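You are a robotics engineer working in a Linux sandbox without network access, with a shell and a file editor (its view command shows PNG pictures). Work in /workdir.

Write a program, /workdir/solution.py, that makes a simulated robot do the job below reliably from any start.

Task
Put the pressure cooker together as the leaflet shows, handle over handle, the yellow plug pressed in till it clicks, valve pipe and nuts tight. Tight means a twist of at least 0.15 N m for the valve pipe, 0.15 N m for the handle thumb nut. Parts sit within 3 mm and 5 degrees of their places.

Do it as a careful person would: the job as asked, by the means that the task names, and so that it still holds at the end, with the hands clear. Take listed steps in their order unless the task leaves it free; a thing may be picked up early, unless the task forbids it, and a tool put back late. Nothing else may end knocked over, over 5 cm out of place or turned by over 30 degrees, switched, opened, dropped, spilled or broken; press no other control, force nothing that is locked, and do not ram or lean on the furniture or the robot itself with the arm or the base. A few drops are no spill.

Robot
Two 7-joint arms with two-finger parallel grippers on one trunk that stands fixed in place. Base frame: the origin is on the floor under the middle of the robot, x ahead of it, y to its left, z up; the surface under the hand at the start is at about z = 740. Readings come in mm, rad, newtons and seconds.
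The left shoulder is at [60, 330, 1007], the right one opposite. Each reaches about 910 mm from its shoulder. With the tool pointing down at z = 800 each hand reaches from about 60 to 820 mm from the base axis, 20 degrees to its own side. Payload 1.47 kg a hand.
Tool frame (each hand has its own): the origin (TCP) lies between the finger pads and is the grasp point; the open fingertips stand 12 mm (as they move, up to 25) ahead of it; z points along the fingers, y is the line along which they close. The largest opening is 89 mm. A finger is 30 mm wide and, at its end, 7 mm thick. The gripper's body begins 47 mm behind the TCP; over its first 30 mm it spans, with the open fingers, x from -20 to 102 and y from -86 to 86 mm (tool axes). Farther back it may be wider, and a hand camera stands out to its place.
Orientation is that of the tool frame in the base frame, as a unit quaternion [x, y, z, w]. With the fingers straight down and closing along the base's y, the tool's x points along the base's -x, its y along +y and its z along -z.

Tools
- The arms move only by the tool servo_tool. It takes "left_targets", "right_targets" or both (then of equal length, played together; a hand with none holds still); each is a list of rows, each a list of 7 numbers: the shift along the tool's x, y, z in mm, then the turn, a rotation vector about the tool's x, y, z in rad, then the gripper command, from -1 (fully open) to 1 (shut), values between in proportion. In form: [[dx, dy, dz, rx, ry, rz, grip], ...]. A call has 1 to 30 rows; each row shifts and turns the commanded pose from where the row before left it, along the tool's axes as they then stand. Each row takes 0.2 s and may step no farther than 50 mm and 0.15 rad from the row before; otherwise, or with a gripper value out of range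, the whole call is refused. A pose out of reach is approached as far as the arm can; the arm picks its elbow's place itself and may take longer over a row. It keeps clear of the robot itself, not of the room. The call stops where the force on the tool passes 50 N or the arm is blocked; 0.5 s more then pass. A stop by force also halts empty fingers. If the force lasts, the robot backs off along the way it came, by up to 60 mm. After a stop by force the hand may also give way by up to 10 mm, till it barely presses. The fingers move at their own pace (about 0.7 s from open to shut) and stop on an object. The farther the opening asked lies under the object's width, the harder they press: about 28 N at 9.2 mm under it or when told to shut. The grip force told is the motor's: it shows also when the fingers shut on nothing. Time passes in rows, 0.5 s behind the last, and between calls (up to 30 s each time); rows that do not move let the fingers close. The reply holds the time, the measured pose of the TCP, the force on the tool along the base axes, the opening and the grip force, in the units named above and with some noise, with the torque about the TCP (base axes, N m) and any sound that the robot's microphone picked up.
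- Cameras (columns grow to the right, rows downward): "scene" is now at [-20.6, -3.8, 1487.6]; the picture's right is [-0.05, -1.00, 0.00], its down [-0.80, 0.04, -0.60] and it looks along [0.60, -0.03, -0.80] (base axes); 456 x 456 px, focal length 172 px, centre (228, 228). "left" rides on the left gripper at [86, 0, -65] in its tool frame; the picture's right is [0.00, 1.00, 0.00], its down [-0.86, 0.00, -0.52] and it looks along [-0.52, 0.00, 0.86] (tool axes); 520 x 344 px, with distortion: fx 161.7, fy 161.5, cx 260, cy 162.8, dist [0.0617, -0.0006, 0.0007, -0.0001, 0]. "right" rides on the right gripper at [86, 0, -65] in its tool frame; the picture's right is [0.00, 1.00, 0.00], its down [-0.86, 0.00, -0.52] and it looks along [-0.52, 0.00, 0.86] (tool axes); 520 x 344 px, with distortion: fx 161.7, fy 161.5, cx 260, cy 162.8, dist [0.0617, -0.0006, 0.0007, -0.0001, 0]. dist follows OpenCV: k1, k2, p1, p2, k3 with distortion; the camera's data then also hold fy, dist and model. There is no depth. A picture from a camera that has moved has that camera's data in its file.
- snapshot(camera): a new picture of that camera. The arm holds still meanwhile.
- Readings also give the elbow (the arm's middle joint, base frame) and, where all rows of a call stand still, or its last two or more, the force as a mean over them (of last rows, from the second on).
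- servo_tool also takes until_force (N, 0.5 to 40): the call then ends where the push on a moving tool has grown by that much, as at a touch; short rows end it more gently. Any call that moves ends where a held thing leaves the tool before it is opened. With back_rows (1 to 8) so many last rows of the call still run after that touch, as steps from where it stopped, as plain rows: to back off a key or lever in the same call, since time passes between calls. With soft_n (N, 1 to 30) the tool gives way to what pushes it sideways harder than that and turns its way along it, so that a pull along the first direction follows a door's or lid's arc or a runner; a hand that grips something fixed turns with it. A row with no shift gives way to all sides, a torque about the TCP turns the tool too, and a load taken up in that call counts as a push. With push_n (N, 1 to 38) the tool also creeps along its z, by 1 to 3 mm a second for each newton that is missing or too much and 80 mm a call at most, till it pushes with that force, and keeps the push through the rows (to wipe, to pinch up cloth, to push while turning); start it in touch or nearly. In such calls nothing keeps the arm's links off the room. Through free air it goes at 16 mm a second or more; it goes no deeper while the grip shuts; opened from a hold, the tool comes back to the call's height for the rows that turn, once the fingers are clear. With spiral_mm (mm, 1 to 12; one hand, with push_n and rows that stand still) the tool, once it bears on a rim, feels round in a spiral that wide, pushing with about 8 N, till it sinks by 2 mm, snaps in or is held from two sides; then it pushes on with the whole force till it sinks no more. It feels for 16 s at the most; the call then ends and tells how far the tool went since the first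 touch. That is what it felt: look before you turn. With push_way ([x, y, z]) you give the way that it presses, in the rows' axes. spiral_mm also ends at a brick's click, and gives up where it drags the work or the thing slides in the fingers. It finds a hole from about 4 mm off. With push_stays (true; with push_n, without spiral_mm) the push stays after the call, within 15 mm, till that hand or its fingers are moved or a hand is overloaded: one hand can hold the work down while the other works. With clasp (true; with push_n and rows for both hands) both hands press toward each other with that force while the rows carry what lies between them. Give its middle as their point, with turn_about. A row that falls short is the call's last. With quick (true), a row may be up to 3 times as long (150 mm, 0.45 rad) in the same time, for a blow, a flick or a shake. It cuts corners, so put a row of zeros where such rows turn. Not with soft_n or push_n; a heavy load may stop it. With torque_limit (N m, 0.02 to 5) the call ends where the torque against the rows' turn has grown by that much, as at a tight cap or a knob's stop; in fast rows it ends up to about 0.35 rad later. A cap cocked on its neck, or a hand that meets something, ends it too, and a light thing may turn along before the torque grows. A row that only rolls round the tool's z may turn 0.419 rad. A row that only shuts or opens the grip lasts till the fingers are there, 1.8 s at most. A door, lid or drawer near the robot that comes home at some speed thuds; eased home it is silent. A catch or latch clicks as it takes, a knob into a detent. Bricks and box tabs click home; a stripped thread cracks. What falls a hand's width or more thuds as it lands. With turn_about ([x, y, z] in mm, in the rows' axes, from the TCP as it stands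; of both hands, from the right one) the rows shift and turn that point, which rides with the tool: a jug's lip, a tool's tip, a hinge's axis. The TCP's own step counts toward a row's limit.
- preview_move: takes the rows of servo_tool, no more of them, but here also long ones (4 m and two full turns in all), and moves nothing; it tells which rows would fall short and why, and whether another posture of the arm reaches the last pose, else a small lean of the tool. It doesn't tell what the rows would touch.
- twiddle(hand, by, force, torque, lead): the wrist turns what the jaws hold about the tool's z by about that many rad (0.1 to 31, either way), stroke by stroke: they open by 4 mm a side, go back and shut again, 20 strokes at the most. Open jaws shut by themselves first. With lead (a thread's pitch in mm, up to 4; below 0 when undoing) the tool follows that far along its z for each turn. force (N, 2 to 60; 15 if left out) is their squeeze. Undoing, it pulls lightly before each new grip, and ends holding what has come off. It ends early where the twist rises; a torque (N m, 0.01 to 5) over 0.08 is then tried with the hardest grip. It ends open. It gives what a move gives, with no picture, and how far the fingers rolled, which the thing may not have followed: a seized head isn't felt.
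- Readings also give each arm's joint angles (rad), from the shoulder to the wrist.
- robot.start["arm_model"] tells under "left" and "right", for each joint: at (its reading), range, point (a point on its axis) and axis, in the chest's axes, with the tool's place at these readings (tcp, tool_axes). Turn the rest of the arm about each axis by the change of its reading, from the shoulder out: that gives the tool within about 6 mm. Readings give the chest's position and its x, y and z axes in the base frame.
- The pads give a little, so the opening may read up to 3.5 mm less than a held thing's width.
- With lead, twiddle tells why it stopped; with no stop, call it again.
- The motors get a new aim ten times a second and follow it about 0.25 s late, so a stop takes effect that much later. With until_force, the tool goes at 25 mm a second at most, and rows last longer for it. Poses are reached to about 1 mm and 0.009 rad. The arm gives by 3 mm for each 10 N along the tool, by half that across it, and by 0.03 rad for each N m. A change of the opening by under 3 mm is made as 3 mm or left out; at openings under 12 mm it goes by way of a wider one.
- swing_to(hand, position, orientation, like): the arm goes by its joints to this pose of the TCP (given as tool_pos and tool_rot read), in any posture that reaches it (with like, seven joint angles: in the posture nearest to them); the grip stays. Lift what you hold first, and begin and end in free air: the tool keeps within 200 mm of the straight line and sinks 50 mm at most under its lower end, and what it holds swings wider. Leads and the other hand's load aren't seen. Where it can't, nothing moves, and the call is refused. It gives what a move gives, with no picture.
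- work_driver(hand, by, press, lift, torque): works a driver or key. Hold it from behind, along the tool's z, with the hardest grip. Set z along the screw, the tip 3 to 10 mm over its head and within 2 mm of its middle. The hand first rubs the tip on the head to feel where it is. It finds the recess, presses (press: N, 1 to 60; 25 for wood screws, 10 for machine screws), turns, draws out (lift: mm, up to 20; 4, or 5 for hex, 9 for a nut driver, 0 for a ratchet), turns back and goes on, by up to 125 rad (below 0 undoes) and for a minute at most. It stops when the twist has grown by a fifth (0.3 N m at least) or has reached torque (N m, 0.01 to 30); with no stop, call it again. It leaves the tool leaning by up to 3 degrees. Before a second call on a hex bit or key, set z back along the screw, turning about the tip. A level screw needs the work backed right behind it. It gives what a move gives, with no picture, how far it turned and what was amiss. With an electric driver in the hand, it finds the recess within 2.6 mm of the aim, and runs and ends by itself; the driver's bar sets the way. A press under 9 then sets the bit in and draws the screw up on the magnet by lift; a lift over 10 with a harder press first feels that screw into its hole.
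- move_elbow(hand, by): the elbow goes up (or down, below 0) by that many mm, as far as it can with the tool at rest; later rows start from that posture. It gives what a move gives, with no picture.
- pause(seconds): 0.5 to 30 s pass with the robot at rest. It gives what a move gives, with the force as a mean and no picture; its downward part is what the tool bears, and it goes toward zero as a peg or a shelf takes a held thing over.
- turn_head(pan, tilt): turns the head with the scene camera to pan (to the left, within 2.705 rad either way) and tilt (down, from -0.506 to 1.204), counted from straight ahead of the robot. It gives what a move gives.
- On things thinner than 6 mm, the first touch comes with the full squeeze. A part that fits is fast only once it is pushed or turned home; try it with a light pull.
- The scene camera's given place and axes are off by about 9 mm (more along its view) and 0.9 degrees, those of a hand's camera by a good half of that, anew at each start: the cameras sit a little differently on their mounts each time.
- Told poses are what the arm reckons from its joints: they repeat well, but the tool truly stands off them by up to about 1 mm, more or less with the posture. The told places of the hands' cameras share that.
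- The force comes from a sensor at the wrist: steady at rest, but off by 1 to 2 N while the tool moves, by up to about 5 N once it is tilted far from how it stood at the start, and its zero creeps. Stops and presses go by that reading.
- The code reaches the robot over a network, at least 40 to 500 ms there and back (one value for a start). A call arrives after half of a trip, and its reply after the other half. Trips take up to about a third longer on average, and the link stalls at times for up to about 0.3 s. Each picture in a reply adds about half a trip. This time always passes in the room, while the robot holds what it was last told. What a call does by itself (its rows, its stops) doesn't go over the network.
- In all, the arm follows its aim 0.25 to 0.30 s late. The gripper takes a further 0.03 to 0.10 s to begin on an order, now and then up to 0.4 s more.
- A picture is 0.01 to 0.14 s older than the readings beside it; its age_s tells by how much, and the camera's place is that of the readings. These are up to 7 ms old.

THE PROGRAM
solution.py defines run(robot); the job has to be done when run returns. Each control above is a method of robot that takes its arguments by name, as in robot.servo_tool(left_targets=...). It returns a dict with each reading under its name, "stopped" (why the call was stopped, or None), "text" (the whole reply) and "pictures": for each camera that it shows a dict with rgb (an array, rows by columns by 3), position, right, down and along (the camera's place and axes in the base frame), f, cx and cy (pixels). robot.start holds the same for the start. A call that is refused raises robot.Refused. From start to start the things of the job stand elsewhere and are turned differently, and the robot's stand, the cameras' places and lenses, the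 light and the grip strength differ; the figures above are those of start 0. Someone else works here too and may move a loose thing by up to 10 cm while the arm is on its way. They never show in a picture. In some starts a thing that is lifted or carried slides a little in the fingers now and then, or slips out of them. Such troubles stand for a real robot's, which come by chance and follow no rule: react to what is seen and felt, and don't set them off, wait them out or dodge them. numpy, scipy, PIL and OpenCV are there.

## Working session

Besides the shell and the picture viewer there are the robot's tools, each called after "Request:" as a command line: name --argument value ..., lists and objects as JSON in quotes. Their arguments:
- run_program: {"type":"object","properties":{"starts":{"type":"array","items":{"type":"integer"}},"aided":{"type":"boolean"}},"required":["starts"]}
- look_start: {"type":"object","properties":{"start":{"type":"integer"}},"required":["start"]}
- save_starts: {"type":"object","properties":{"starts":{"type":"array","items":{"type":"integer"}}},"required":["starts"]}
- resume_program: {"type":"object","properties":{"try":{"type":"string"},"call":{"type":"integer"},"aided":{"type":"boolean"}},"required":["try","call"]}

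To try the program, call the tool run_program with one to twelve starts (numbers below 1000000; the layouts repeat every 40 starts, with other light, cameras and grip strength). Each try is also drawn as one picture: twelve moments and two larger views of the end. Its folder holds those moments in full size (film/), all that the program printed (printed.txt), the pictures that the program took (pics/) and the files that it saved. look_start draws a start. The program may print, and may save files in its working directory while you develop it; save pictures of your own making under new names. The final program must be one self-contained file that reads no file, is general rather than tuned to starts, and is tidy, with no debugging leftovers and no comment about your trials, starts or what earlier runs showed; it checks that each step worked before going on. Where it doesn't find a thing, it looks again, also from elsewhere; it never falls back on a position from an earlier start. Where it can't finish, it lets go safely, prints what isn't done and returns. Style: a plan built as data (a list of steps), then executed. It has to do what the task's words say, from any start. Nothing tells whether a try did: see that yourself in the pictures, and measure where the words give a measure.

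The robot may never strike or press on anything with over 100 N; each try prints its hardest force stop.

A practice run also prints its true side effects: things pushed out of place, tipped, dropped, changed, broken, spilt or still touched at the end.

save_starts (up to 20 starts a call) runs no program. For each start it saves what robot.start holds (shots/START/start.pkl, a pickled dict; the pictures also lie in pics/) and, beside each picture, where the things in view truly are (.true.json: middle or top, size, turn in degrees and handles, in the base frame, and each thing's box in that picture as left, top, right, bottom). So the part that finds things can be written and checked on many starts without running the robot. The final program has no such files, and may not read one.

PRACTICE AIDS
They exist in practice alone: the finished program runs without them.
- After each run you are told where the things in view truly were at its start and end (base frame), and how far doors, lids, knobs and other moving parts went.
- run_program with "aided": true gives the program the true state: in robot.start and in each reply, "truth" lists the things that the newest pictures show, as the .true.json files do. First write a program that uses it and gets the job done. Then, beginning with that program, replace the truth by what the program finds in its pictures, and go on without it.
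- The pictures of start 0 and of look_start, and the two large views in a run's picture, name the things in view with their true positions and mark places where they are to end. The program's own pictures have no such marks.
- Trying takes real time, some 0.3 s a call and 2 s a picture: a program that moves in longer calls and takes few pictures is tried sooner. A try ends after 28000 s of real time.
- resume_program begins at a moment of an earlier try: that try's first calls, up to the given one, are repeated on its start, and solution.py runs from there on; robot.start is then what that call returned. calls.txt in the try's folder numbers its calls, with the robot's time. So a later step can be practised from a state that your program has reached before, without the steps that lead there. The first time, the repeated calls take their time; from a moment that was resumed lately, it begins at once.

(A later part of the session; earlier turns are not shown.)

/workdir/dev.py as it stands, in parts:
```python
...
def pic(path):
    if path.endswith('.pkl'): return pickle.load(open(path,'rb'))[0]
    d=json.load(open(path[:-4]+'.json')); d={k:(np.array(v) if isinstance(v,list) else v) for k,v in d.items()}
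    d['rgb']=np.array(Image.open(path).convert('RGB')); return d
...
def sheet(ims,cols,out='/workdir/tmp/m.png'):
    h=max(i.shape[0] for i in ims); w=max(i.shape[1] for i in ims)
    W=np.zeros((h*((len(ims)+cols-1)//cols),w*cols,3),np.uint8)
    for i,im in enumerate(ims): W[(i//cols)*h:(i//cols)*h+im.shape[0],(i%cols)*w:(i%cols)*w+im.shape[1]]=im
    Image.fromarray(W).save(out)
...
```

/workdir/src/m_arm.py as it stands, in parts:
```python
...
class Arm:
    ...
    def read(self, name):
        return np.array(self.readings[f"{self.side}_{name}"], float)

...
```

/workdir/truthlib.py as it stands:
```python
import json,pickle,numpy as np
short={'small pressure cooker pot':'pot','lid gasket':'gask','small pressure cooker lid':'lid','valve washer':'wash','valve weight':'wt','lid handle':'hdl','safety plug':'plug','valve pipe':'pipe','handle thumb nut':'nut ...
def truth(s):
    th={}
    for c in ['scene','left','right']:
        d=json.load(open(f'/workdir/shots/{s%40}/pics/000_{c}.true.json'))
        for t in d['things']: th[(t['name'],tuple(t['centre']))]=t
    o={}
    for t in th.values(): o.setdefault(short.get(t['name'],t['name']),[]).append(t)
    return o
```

```bash
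cd /workdir && cat tmp/t1.py; cat tmp/x1.py; ls runs/025_start41; ls -d runs/025*; ls shots | head -50; ls shots/3 shots/3/pics
```

```text
exec(open('/workdir/dev.py').read())
import time
from truthlib import truth
NM={'plug':'plug','washer':'wash','valve pipe':'pipe','weight':'wt','nut':'nut'}
for d in sorted(glob.glob('runs/025_start*')):
    s=int(d[-2:]); T=truth(s); out=[]; t0=time.time()
    g=T['gask'][0]; tr=upright(vec(*g['centre'][:2],740)-50*toward(rad(g['yaw']+90)),rad(g['yaw']+90))
    floor=lambda p: TABLE+4*(np.abs((tr.inverse()@p)[:2])<(165,115)).all()
    t=T['pot'][0]; pot=upright(vec(*t['centre'][:2],740)-70.5*toward(rad(t['yaw'])),rad(t['yaw']))
    for f in sorted(glob.glob(f'{d}/near_*.pkl')):
        if 'lid' in f or 'handle' in f: continue
        v=view(f)
        for th in small_parts(v,floor,[(POT.solids,pot)],45):
            c=th.middle; ts=T.get(NM[th.kind.name],[])
            t=min(ts,key=lambda t:norm(c[:2]-t['centre'][:2])) if ts else None
            e=norm(c[:2]-t['centre'][:2]) if t else -1
            out.append(f"{th.kind.name[-4:]} {e:.1f}"+(f" T{np.degrees(th.pose.tilt):.0f}/{t['tilt']}" if th.pose.tilt>.1 or (t and t['tilt']) else ''))
    v=view(f'{d}/near_handle.pkl'); P,q=spot_handle(v,lambda p:744.); t=T['hdl'][0]
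    out.append(f"hdl {norm((P@vec(158,0,0))[:2]-t['centre'][:2]):.0f} {np.degrees(wrap(P.yaw-rad(t['yaw']))):.0f} q{q:.2f}" if P else 'hdl none')
    print(s,'|'.join(out),round(time.time()-t0,1))
def run(robot):
    L,R=arms(robot)
    T={}
    def note(r):
        for t in r.get('truth',[]):
            if t['name'] in SHORT: T[SHORT[t['name']]+('' if 'nut' not in t['name'] else str(int(t['centre'][1])))]=t
    note(robot.start)
    L.move(camera_over(vec(620,320,740),330,rad(180),-40)); R.move(camera_over(vec(620,-300,740),330,rad(180),-40))
    keep(L,'surveyL'); keep(R,'surveyR')
    for n in ('surveyL','surveyR'): note({'truth':pickle.load(open(n+'.pkl','rb'))[1]})
    R.move(camera_over(vec(640,-80,740),340,rad(200),-20)); keep(R,'surveyM')
    note({'truth':pickle.load(open('surveyM.pkl','rb'))[1]})
    c=vec(*T['gasket']['centre'][:2],752)
    R.move(Pose(c+(-40,0,200),pointing_down(rad(180))))
    calib(R,c,85)
    R.set_opening(40)
    for k,t in T.items():
        if k in('pot','lid','gasket','handle'): continue
        p=vec(*t['centre'])
        yaw=rad(180) if p[1]<-230 else rad(235) if p[0]<700 else rad(180)
        G=camera_over(p,140,yaw,15)
        if p[1]>-230:
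            R.move(R.aim.shifted(Z*(910-R.aim.p[2])),G.shifted(Z*(910-G.p[2])))
            if norm(G.p[:2]-(vec(*T['pot']['centre'])-70.5*toward(rad(T['pot']['yaw'])))[:2])<170: G=R.aim
        try: R.move(G)
        except Trouble as e: print(e)
        keep(R,'near_'+k)
        if p[1]>-230: R.move(R.aim.shifted(Z*(912-R.aim.p[2])))
    t=T['lid']; p=vec(*t['centre'])-23.5*toward(rad(t['yaw']))
    L.move(camera_over(p,175,rad(180),15)); keep(L,'near_lid')
    t=T['handle']; L.move(camera_over(vec(*t['centre']),190,rad(200),15)); keep(L,'near_handle')
calls.txt
calright0.pkl
calright1.pkl
calright2.pkl
calright3.pkl
calright4.pkl
film
film.png
near_handle.pkl
near_lid.pkl
near_nut-182.pkl
near_nut-442.pkl
near_pipe.pkl
near_plug.pkl
near_washer.pkl
near_weight.pkl
pics
printed.txt
solution.py
surveyL.pkl
surveyM.pkl
surveyR.pkl
runs/025_start41
runs/025_start42
runs/025_start45
runs/025_start47
runs/025_start48
runs/025_start51
runs/025_start56
runs/025_start57
runs/025_start70
runs/025_start73
runs/025_start74
runs/025_start76
0
1
10
11
12
13
14
15
16
17
18
19
2
20
21
22
23
24
25
26
27
28
29
3
30
31
32
33
34
35
36
37
38
39
4
5
6
7
8
9
shots/3:
pics
start.pkl

shots/3/pics:
000_left.json
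000_left.png
000_left.true.json
000_right.json
000_right.png
000_right.true.json
000_scene.json
000_scene.png
000_scene.true.json
```

View /workdir/start0/pics/000_scene.png

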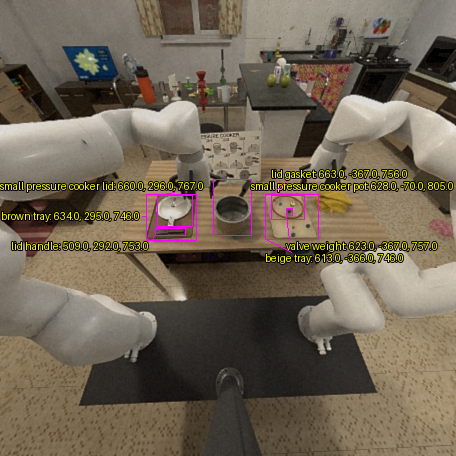

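```bash
cd /workdir && cat > tmp/t2.py <<'E'
exec(open('/workdir/dev.py').read())
ims=[]
for s in (45,57,73):
    for n in ('surveyL','surveyM','surveyR'):
        p=pic(f'runs/025_start{s}/{n}.pkl'); ims.append(np.ascontiguousarray(p['rgb'][::-1,::-1]))
sheet(ims,3)
E
python3 tmp/t2.py; python3 - <<'E'
import sys; sys.path.insert(0,'/workdir')
from truthlib import truth
import numpy as np
for s in range(40):
    T=truth(s); g=T['gask'][0]; 
    def f(k):
        return ' '.join(f"{k}({t['centre'][0]:.0f},{t['centre'][1]:.0f}{',L%d'%t['yaw'] if t['tilt']>20 else ''})" for t in T.get(k,[]))
    p=T['pot'][0]; a=np.radians(p['yaw'])
    print(s,f"g({g['centre'][0]:.0f},{g['centre'][1]:.0f}) pot({p['centre'][0]-70.5*np.cos(a):.0f},{p['centre'][1]-70.5*np.sin(a):.0f},{p['yaw']:.0f})",*[f(k) for k in ('plug','wash','pipe','wt','nut')])
E
```

```text
0 g(663,-367) pot(565,-38,-27) plug(513,-365) wash(688,-333) pipe(682,-402) wt(623,-367) nut(463,-350) nut(518,-444)
1 g(660,-343) pot(728,38,-91) plug(498,-317,L70) wash(685,-308) pipe(681,-378) wt(620,-344) nut(482,-182) nut(530,-443)
2 g(715,-335) pot(738,-71,147) plug(590,-332,L89) wash(740,-300) pipe(735,-370) wt(544,-305) nut(520,-245) nut(582,-411)
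3 g(665,-335) pot(744,-20,-160) plug(515,-335) wash(690,-300) pipe(685,-370) wt(625,-335) nut(484,-273) nut(525,-405)
4 g(715,-285) pot(702,108,-83) plug(547,-292,L-101) wash(740,-250) pipe(735,-320) wt(594,-250) nut(521,-184) nut(571,-382)
5 g(660,-244) pot(617,148,-90) plug(490,-331,L-159) wash(687,-210) pipe(678,-280) wt(498,-299) nut(511,-137) nut(527,-245)
6 g(715,-335) pot(667,43,-83) plug(595,-395,L-168) wash(740,-300) pipe(735,-370) wt(578,-308) nut(552,-252) nut(559,-357)
7 g(715,-335) pot(606,9,-15) plug(561,-358,L-177) wash(740,-300) pipe(825,-194,L-154) wt(675,-335) nut(534,-183) nut(560,-395)
8 g(715,-285) pot(811,45,-155) plug(575,-264,L-40) wash(740,-250) pipe(735,-320) wt(675,-285) nut(522,-253) nut(568,-339)
9 g(665,-285) pot(725,-37,168) plug(505,-386,L-10) wash(690,-250) pipe(685,-320) wt(625,-285) nut(533,-230) nut(535,-338)
10 g(715,-285) pot(738,62,-166) plug(581,-279,L-146) wash(740,-250) pipe(735,-320) wt(675,-285) nut(561,-126) nut(595,-382)
11 g(665,-285) pot(577,96,-29) plug(534,-311,L-123) wash(690,-250) pipe(829,-345,L37) wt(625,-285) nut(464,-335) nut(501,-247)
12 g(660,-249) pot(739,36,177) plug(535,-314,L82) wash(686,-216) pipe(678,-285) wt(620,-248) nut(469,-163) nut(491,-259)
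13 g(665,-285) pot(703,52,-160) plug(522,-239,L-63) wash(690,-250) pipe(685,-320) wt(498,-371) nut(469,-219) nut(544,-327)
14 g(715,-285) pot(692,98,-81) plug(584,-239,L130) wash(740,-250) pipe(735,-320) wt(675,-285) nut(546,-112) nut(540,-358)
15 g(665,-235) pot(654,159,-89) plug(524,-201,L-162) wash(690,-200) pipe(685,-270) wt(625,-235) nut(513,-81) nut(503,-240)
16 g(715,-285) pot(764,59,-155) plug(568,-265,L128)  pipe(735,-320) wt(675,-285) nut(541,-186) nut(583,-340)
17 g(665,-385) pot(573,-121,-2) plug(512,-481,L-45) wash(690,-350) pipe(685,-420) wt(505,-390) nut(478,-336) nut(510,-445)
18 g(663,-396) pot(643,-93,1) plug(491,-382,L177) wash(689,-361) pipe(682,-431) wt(623,-395) nut(514,-236) nut(503,-478)
19 g(712,-286) pot(746,52,-176) plug(594,-263,L35) wash(738,-252) pipe(731,-322) wt(672,-285) nut(550,-196) nut(553,-374)
20 g(665,-235) pot(706,88,178) plug(519,-185,L65) wash(690,-200) pipe(685,-270) wt(625,-235) nut(479,-286) nut(523,-316)
21 g(665,-385) pot(641,-42,-7) plug(526,-467,L-77) wash(690,-350) pipe(685,-420) wt(625,-385) nut(510,-208) nut(491,-420)
22 g(665,-285) pot(583,22,-22) plug(513,-308,L152) wash(690,-250) pipe(685,-320) wt(625,-285) nut(464,-253) nut(537,-242)
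23 g(713,-205) pot(655,211,-104) plug(580,-186,L139) wash(738,-170) pipe(733,-240) wt(673,-205) nut(521,-146) nut(548,-292)
24 g(665,-285) pot(535,-21,35) plug(517,-244,L8) wash(690,-250) pipe(685,-320) wt(625,-285) nut(498,-184) nut(508,-323)
25 g(715,-335) pot(779,-36,179) plug(565,-335) wash(740,-300) pipe(735,-370) wt(675,-335) nut(552,-248) nut(594,-401)
26 g(715,-335) pot(698,44,-85) plug(548,-383,L74) wash(740,-300) pipe(735,-370) wt(675,-335) nut(517,-257) nut(564,-425)
27 g(665,-235) pot(734,129,-156) plug(497,-316,L113) wash(690,-200) pipe(685,-270) wt(625,-235) nut(515,-92) nut(521,-274)
28 g(714,-291) pot(617,22,-11) plug(564,-286) wash(740,-257) pipe(733,-327) wt(674,-290) nut(584,-228) nut(557,-346)
29 g(715,-285) pot(737,97,-94) plug(576,-239,L-145) wash(740,-250) pipe(735,-320) wt(675,-285) nut(509,-149) nut(579,-367)
30 g(665,-235) pot(640,153,-94) plug(523,-208,L-84) wash(690,-200) pipe(685,-270) wt(625,-235) nut(473,-51) nut(516,-244)
31 g(715,-335) pot(791,2,-175) plug(543,-431,L-72) wash(740,-300) pipe(735,-370) wt(675,-335) nut(517,-165) nut(586,-323)
32 g(665,-335) pot(552,-49,-3) plug(517,-289,L8) wash(690,-300) pipe(685,-370) wt(625,-335) nut(509,-184) nut(521,-329)
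33 g(664,-275) pot(752,8,149) plug(517,-306) wash(681,-236) pipe(734,-165,L27) wt(625,-283) nut(500,-155) nut(539,-402)
34 g(715,-235) pot(730,82,167) plug(558,-312,L-120) wash(740,-200) pipe(735,-270) wt(675,-235) nut(545,-67) nut(575,-272)
35 g(665,-335) pot(751,-79,175) plug(551,-320,L-92) wash(690,-300) pipe(685,-370) wt(625,-335) nut(472,-292) nut(510,-395)
36 g(665,-285) pot(709,37,-159) plug(542,-247,L-95) wash(690,-250) pipe(795,-298,L-25) wt(625,-285) nut(464,-287) nut(510,-345)
37 g(665,-285) pot(641,87,-4) plug(547,-254,L179) wash(690,-250) pipe(685,-320) wt(625,-285) nut(474,-290) nut(542,-323)
38 g(715,-285) pot(722,28,167) plug(544,-300,L81) wash(740,-250) pipe(735,-320) wt(675,-285) nut(512,-124) nut(580,-267)
39 g(664,-395) pot(705,-122,101) plug(531,-408,L-17) wash(689,-360) pipe(685,-430) wt(624,-395) nut(487,-325) nut(497,-473)
```

View /workdir/tmp/m.png

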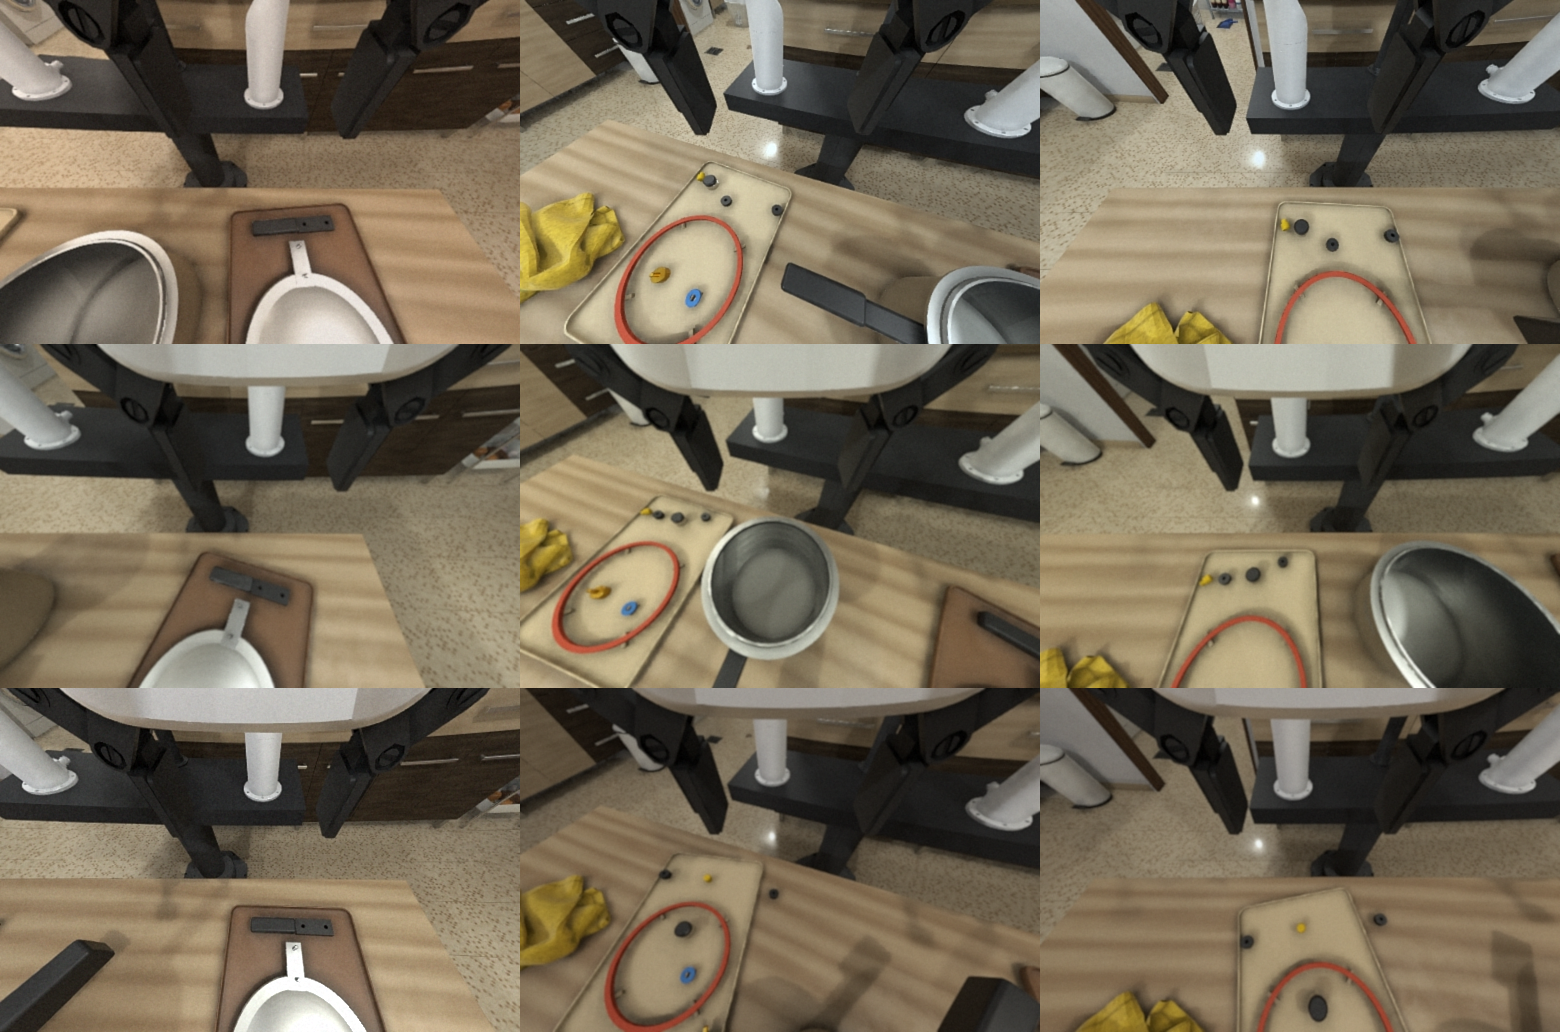

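```bash
cd /workdir && for r in 012 021 024; do echo "== $r"; sed -n '/^def run/,$p' runs/${r}_start3/solution.py | cut -c1-230; cut -c1-170 runs/${r}_start3/printed.txt | tail -22; done
```

```text
== 012
def run(robot):
    L,R=arms(robot)
    R.mount=vec(2.45, -0.5236, 0.6546, 0.0057, -0.0046, -0.0043)
    L.mount=solve_mount([View(pickle.load(open(f'/workdir/runs/011_start3/calleft{i}.pkl','rb'))[0],side='left') for i in range(5)],vec(549,-20,857))[0]; print(L.mount.round(4).tolist())
    L.move(camera_over(vec(550,-20,863),140,rad(200),30)); v=keep(L,'potl')
    pot,q=fit([v],POT+[Tube(85.7,93.4,FLANGE,FLANGE+8)],upright((549.5,-20.5,740),rad(180)),LEVEL_TURNED); print('pot',pp(pot),q)
    lid=upright(vec(658,340,744)-23.5*toward(rad(166)),rad(166))
    L.move(Pose((560,330,1000),pointing_down(rad(180))))
    lid=find(L,'lid',LID,lid,20,150,rad(166),LEVEL_TURNED)
    rel=Pose(Z*(23.5+24.6),pointing_down(rad(90)))
    G=lid@rel
    L.set_opening(50); L.move(G.shifted(Z*40)); L.settle(G); say(L,'grip',L.set_opening(0))
    L.move(G.shifted(Z*40),step=8); say(L,'lift',L.call('pause',seconds=.5)); keep(L,'lidheld',['lid'])
    G=pot@Pose(Z*(FLANGE+8+6))@rel
    L.move(Pose((L.aim.p[0],L.aim.p[1],G.p[2]+20),L.aim.R),G.shifted(Z*20),step=25); keep(L,'lidover',['lid'])
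    L.settle(G); print(L.touch(-Z*30,6)); say(L,'down'); keep(L,'liddown',['lid','gasket','pot'])
    say(L,'open',L.set_opening(50)); L.move(L.aim.shifted(Z*60),step=20); keep(L,'lidon',['lid','gasket','pot'])
    L.move(Pose((400,420,1020),pointing_down(rad(180))))
[-10.5776, -0.4714, 0.5326, 0.0031, 0.0107, -0.0059]
pot [549.31, -20.54, 740.0] yaw 179.8 tilt 0.0 0.7482419127988749
lid [680.03, 335.52, 744.0] yaw 166.0 tilt 0.0 0.57 0.8
grip t 125.0 [680.1 335.1 792.4] F [-0.1  0.3  0.1] T [-0.04, -0.16, 0.02] w 27.9 gf 27.8 j7 1.258 
lift t 128.1 [679.8 335.7 831.8] F [ 0.1  0.1 -3. ] T [-0.02, 0.01, -0.01] w 27.9 gf 28.2 j7 1.262 
lidheld {'lid': ([657.0, 341.0, 807.0], 166.0, 0)}
lidover {'lid': ([525.0, -20.0, 907.0], 179.0, 0)}
True
down t 137.9 [549.3 -20.3 908.1] F [-0.8  0.2 -1.5] T [0.03, -0.12, 0.03] w 27.9 gf 27.6 j7 2.183 
liddown {'pot': ([479.0, -20.0, 805.0], 180.0, 0), 'gasket': ([549.0, -21.0, 861.0], -90.0, 0), 'lid': ([526.0, -20.0, 877.0], 179.0, 0)}
open t 139.7 [548.8 -20.6 908.1] F [-0.1  0.   0.1] T [-0.01, -0.01, -0.01] w 50.4 gf 0.0 j7 2.189 
lidon {'pot': ([479.0, -20.0, 805.0], 180.0, 0), 'gasket': ([549.0, -21.0, 861.0], -90.0, 0), 'lid': ([526.0, -21.0, 877.0], 179.0, 0)}
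== 021
def run(robot):
    L,R=arms(robot)
    R.mount=vec(2.45, -0.5236, 0.6546, 0.0057, -0.0046, -0.0043)
    def st(tag,r=None):
        t=truths(R.robot.snapshot(camera='right'),['pipe','lid','pot'])
        print(tag,R.tool.p,'yaw %.0f'%np.degrees(R.tool.yaw),'F',R.read('force'),'Tz',R.read('wrist_torque')[2],{k:v[1] for k,v in t.items()},'rel',(t['pipe'][1]-t['lid'][1])%360-360,t['pipe'][0],(r['stopped'] or '')[:40] if r els
        return vec(*t['pipe'][0][:2],923.5)
    def regrip(c):
        R.aim=R.tool; R.ease(); R.set_opening(34); R.follow([R.aim.shifted(Z*25)]); R.aim=R.tool; R.move(Pose(c+Z*10,pointing_down(rad(220)))); R.settle(Pose(c,pointing_down(rad(220)))); R.set_opening(0)
    c=st('start')
    for push,rate,n,lim in ((8,.3,2,.3),(12,.15,4,.3),(12,.3,2,.35),(16,.1,5,.35),(12,.4,2,.6)):
        regrip(c)
        R.follow([R.aim]*4,push_n=push)
        r=R.call('servo_tool',right_targets=[[0,0,0,0,0,rate,1.0]]*n,push_n=push,torque_limit=lim); c=st(f'tight {push} {rate} {lim}',r)
        regrip(c)
        R.follow([R.aim]*4,push_n=12)
        r=R.call('servo_tool',right_targets=[[0,0,0,0,0,-.25,1.0]]*2,push_n=12); c=st(f'  undo',r)
        regrip(c)
        r=R.call('servo_tool',right_targets=[[0,0,0,0,0,.05,1.0]]*14,torque_limit=.08); c=st(f'  seat',r)
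start [550.8 -22.1 921.4] yaw 57 F [ 0.1  0.2 -0.4] Tz -0.01 {'pot': -179.0, 'lid': 176.0, 'pipe': -79.0} rel -255.0 [551.0, -22.0, 907.0]  
tight 8 0.3 0.3 [553.  -22.  923.3] yaw 6 F [ 0.5 -1.4  5.2] Tz 0.2 {'pot': -179.0, 'lid': 176.0, 'pipe': -88.0} rel -264.0 [551.0, -22.0, 907.0]  None
  undo [551.3 -21.7 922.7] yaw 68 F [-4.1 -1.5  9.6] Tz -0.04 {'pot': -180.0, 'lid': 176.0, 'pipe': -72.0} rel -248.0 [551.0, -22.0, 907.0]  None
  seat [551.4 -22.1 924.6] yaw 32 F [ 0.5  0.1 -0.2] Tz -0.07 {'pot': -180.0, 'lid': 176.0, 'pipe': -80.0} rel -256.0 [551.0, -22.0, 907.0] stopped in row 4 (right hand):
tight 12 0.15 0.3 [552.3 -21.4 920.7] yaw 6 F [ 3.4 -1.9  8.9] Tz 0.16 {'pot': -180.0, 'lid': 176.0, 'pipe': -85.0} rel -261.0 [551.0, -22.0, 907.0]  None
  undo [550.9 -21.3 922.5] yaw 69 F [-4.3 -1.4  9.3] Tz -0.02 {'pot': -180.0, 'lid': 176.0, 'pipe': -67.0} rel -243.0 [551.0, -22.0, 907.0]  None
  seat [551.  -21.8 923.6] yaw 26 F [-0.3  0.4 -0.5] Tz -0.1 {'pot': -180.0, 'lid': 176.0, 'pipe': -80.0} rel -256.0 [551.0, -22.0, 907.0] stopped in row 7 (right hand): 
tight 12 0.3 0.35 [552.9 -21.8 922.5] yaw 6 F [-1.  -1.7  8.2] Tz 0.2 {'pot': -180.0, 'lid': 176.0, 'pipe': -88.0} rel -264.0 [551.0, -22.0, 907.0]  None
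  undo [551.6 -20.3 922.9] yaw 69 F [-4.7 -2.5 10.5] Tz -0.04 {'pot': -180.0, 'lid': 175.0, 'pipe': -70.0} rel -245.0 [551.0, -22.0, 907.0]  None
  seat [551.  -21.8 923.1] yaw 29 F [ 0.   0.4 -0.8] Tz -0.06 {'pot': -180.0, 'lid': 175.0, 'pipe': -79.0} rel -254.0 [551.0, -22.0, 907.0] stopped in row 5 (right hand):
tight 16 0.1 0.35 [552.9 -21.3 919.2] yaw 12 F [-1.  -1.7 12.5] Tz 0.18 {'pot': -180.0, 'lid': 175.0, 'pipe': -85.0} rel -260.0 [551.0, -22.0, 907.0]  None
  undo [551.3 -21.6 923.2] yaw 68 F [-4.1 -1.3  8.9] Tz -0.03 {'pot': 180.0, 'lid': 175.0, 'pipe': -67.0} rel -242.0 [551.0, -22.0, 907.0]  None
  seat [551.4 -22.3 923.6] yaw 27 F [-0.2  0.7 -0.7] Tz -0.06 {'pot': 180.0, 'lid': 175.0, 'pipe': -80.0} rel -255.0 [551.0, -22.0, 907.0] stopped in row 6 (right hand): 
tight 12 0.4 0.6 [552.8 -22.3 920.2] yaw -6 F [ 1.2 -1.9  6.9] Tz 0.09 {'pot': 180.0, 'lid': 175.0, 'pipe': -88.0} rel -263.0 [551.0, -22.0, 907.0]  None
  undo [551.4 -21.1 922.6] yaw 68 F [-2.8 -1.   9.8] Tz -0.04 {'pot': 180.0, 'lid': 175.0, 'pipe': -69.0} rel -244.0 [551.0, -22.0, 907.0]  None
  seat [551.2 -22.1 923.5] yaw 29 F [-0.2  0.3 -0.5] Tz -0.08 {'pot': 180.0, 'lid': 175.0, 'pipe': -80.0} rel -255.0 [551.0, -22.0, 907.0] stopped in row 5 (right hand): 
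== 024
def run(robot):
    L,R=arms(robot)
    R.mount=vec(2.45, -0.5236, 0.6546, 0.0057, -0.0046, -0.0043)
    say(R,'start'); z0=R.tool.p[2]
    def sv(rows,**k): return R.call('servo_tool',right_targets=[[0,0,float(a),0,0,float(b),float(g)] for a,b,g in rows],**k)
    def st(): 
        t=truths(R.robot.snapshot(camera='right'),['nut','lid','pot']); print('   ',t.get('nut'),t.get('lid'),'j7',R.read('joint angles')[6])
    r=sv([(0,-.25,1)]*9,push_n=3); say(R,'back',r); st(); R.aim=R.tool; R.ease()
    op=1-2*30/88.8
    for k in range(12):
        r=sv([(0,.4,1)]*11,torque_limit=.09); say(R,'fwd',r); 
        if k%3==0 or r['stopped']: st()
        if r['stopped']: break
        r=sv([(0,0,op)]+[(0,-.4,op)]*11+[(0.7,0,op),(0,0,1)])
    R.aim=R.tool
    for k in range(4):
        R.set_opening(30); R.move(Pose(R.aim.p,pointing_down(rad(200)))); R.set_opening(0)
        r=sv([(0,.3,1)]*2,torque_limit=(.2,.3,.4,.6)[k]); say(R,'tight',r); st(); R.aim=R.tool
fwd 672.6 [458.  -12.4 924.6] F [ 0.   0.4 -0.5] Tz -0.01 w 21.6 
    ([457.0, -13.0, 899.0], -146.0, 1) ([528.0, -20.0, 876.0], 174.0, 0) j7 2.838
fwd 680.9 [457.4 -12.7 923. ] F [ 0.2  0.6 -0.5] Tz 0.01 w 22.0 
fwd 688.3 [458.3 -13.1 921.5] F [ 0.2  0.6 -0.3] Tz -0.02 w 21.1 
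fwd 696.5 [457.4 -12.6 921.6] F [ 0.2  0.1 -0.7] Tz 0.01 w 22.0 
    ([458.0, -12.0, 894.0], 178.0, 0) ([528.0, -19.0, 877.0], 174.0, 0) j7 2.838
fwd 704.7 [458.2 -12.9 921. ] F [-0.3  0.6 -0.6] Tz -0.02 w 21.6 
fwd 712.4 [457.4 -12.6 919.8] F [-1.9  0.4 -0.3] Tz 0.02 w 22.0 
fwd 719.8 [458.  -13.  919.1] F [-0.2  0.7 -0.5] Tz -0.01 w 22.0 
    ([458.0, -13.0, 892.0], 141.0, 0) ([528.0, -20.0, 877.0], 174.0, 0) j7 2.836
fwd 729.0 [457.6 -12.5 918.5] F [-0.7  0.1 -0.5] Tz -0.03 w 21.6 
fwd 736.4 [457.7 -13.2 917.9] F [ 0.1  0.9 -0.5] Tz 0.02 w 22.0 
fwd 743.0 [458.5 -14.7 917.5] F [ 1.3 -1.6 -0.6] Tz -0.08 w 21.1 stopped in row 8 (right hand): the torque grew by the amount asked; the commanded pose is now the measure
    ([459.0, -15.0, 890.0], -148.0, 0) ([530.0, -18.0, 877.0], 178.0, 0) j7 0.946
tight 748.9 [457.7 -12.7 917.6] F [ 0.1 -3.3  0.4] Tz -0.12 w 21.1 stopped in row 2 (right hand): the torque grew by the amount asked; the commanded pose is now the measu
    ([459.0, -13.0, 890.0], -159.0, 0) ([524.0, -41.0, 877.0], 157.0, 0) j7 0.625
tight 754.4 [457.1  -9.8 917.5] F [ 1.1  1.1 -0.5] Tz 0.05 w 22.0 
    ([460.0, -11.0, 890.0], 171.0, 0) ([511.0, -60.0, 876.0], 136.0, 0) j7 0.96
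tight 760.2 [457.   -9.9 917.8] F [ 1.2  1.8 -0.5] Tz 0.2 w 21.1 
    ([462.0, -11.0, 890.0], 152.0, 0) ([495.0, -74.0, 877.0], 118.0, 0) j7 0.965
tight 766.4 [457.2 -10.9 917.7] F [ 0.2 -1.1  0.2] Tz 0.1 w 21.1 
    ([462.0, -12.0, 890.0], 122.0, 0) ([461.0, -83.0, 876.0], 89.0, 0) j7 0.969
```

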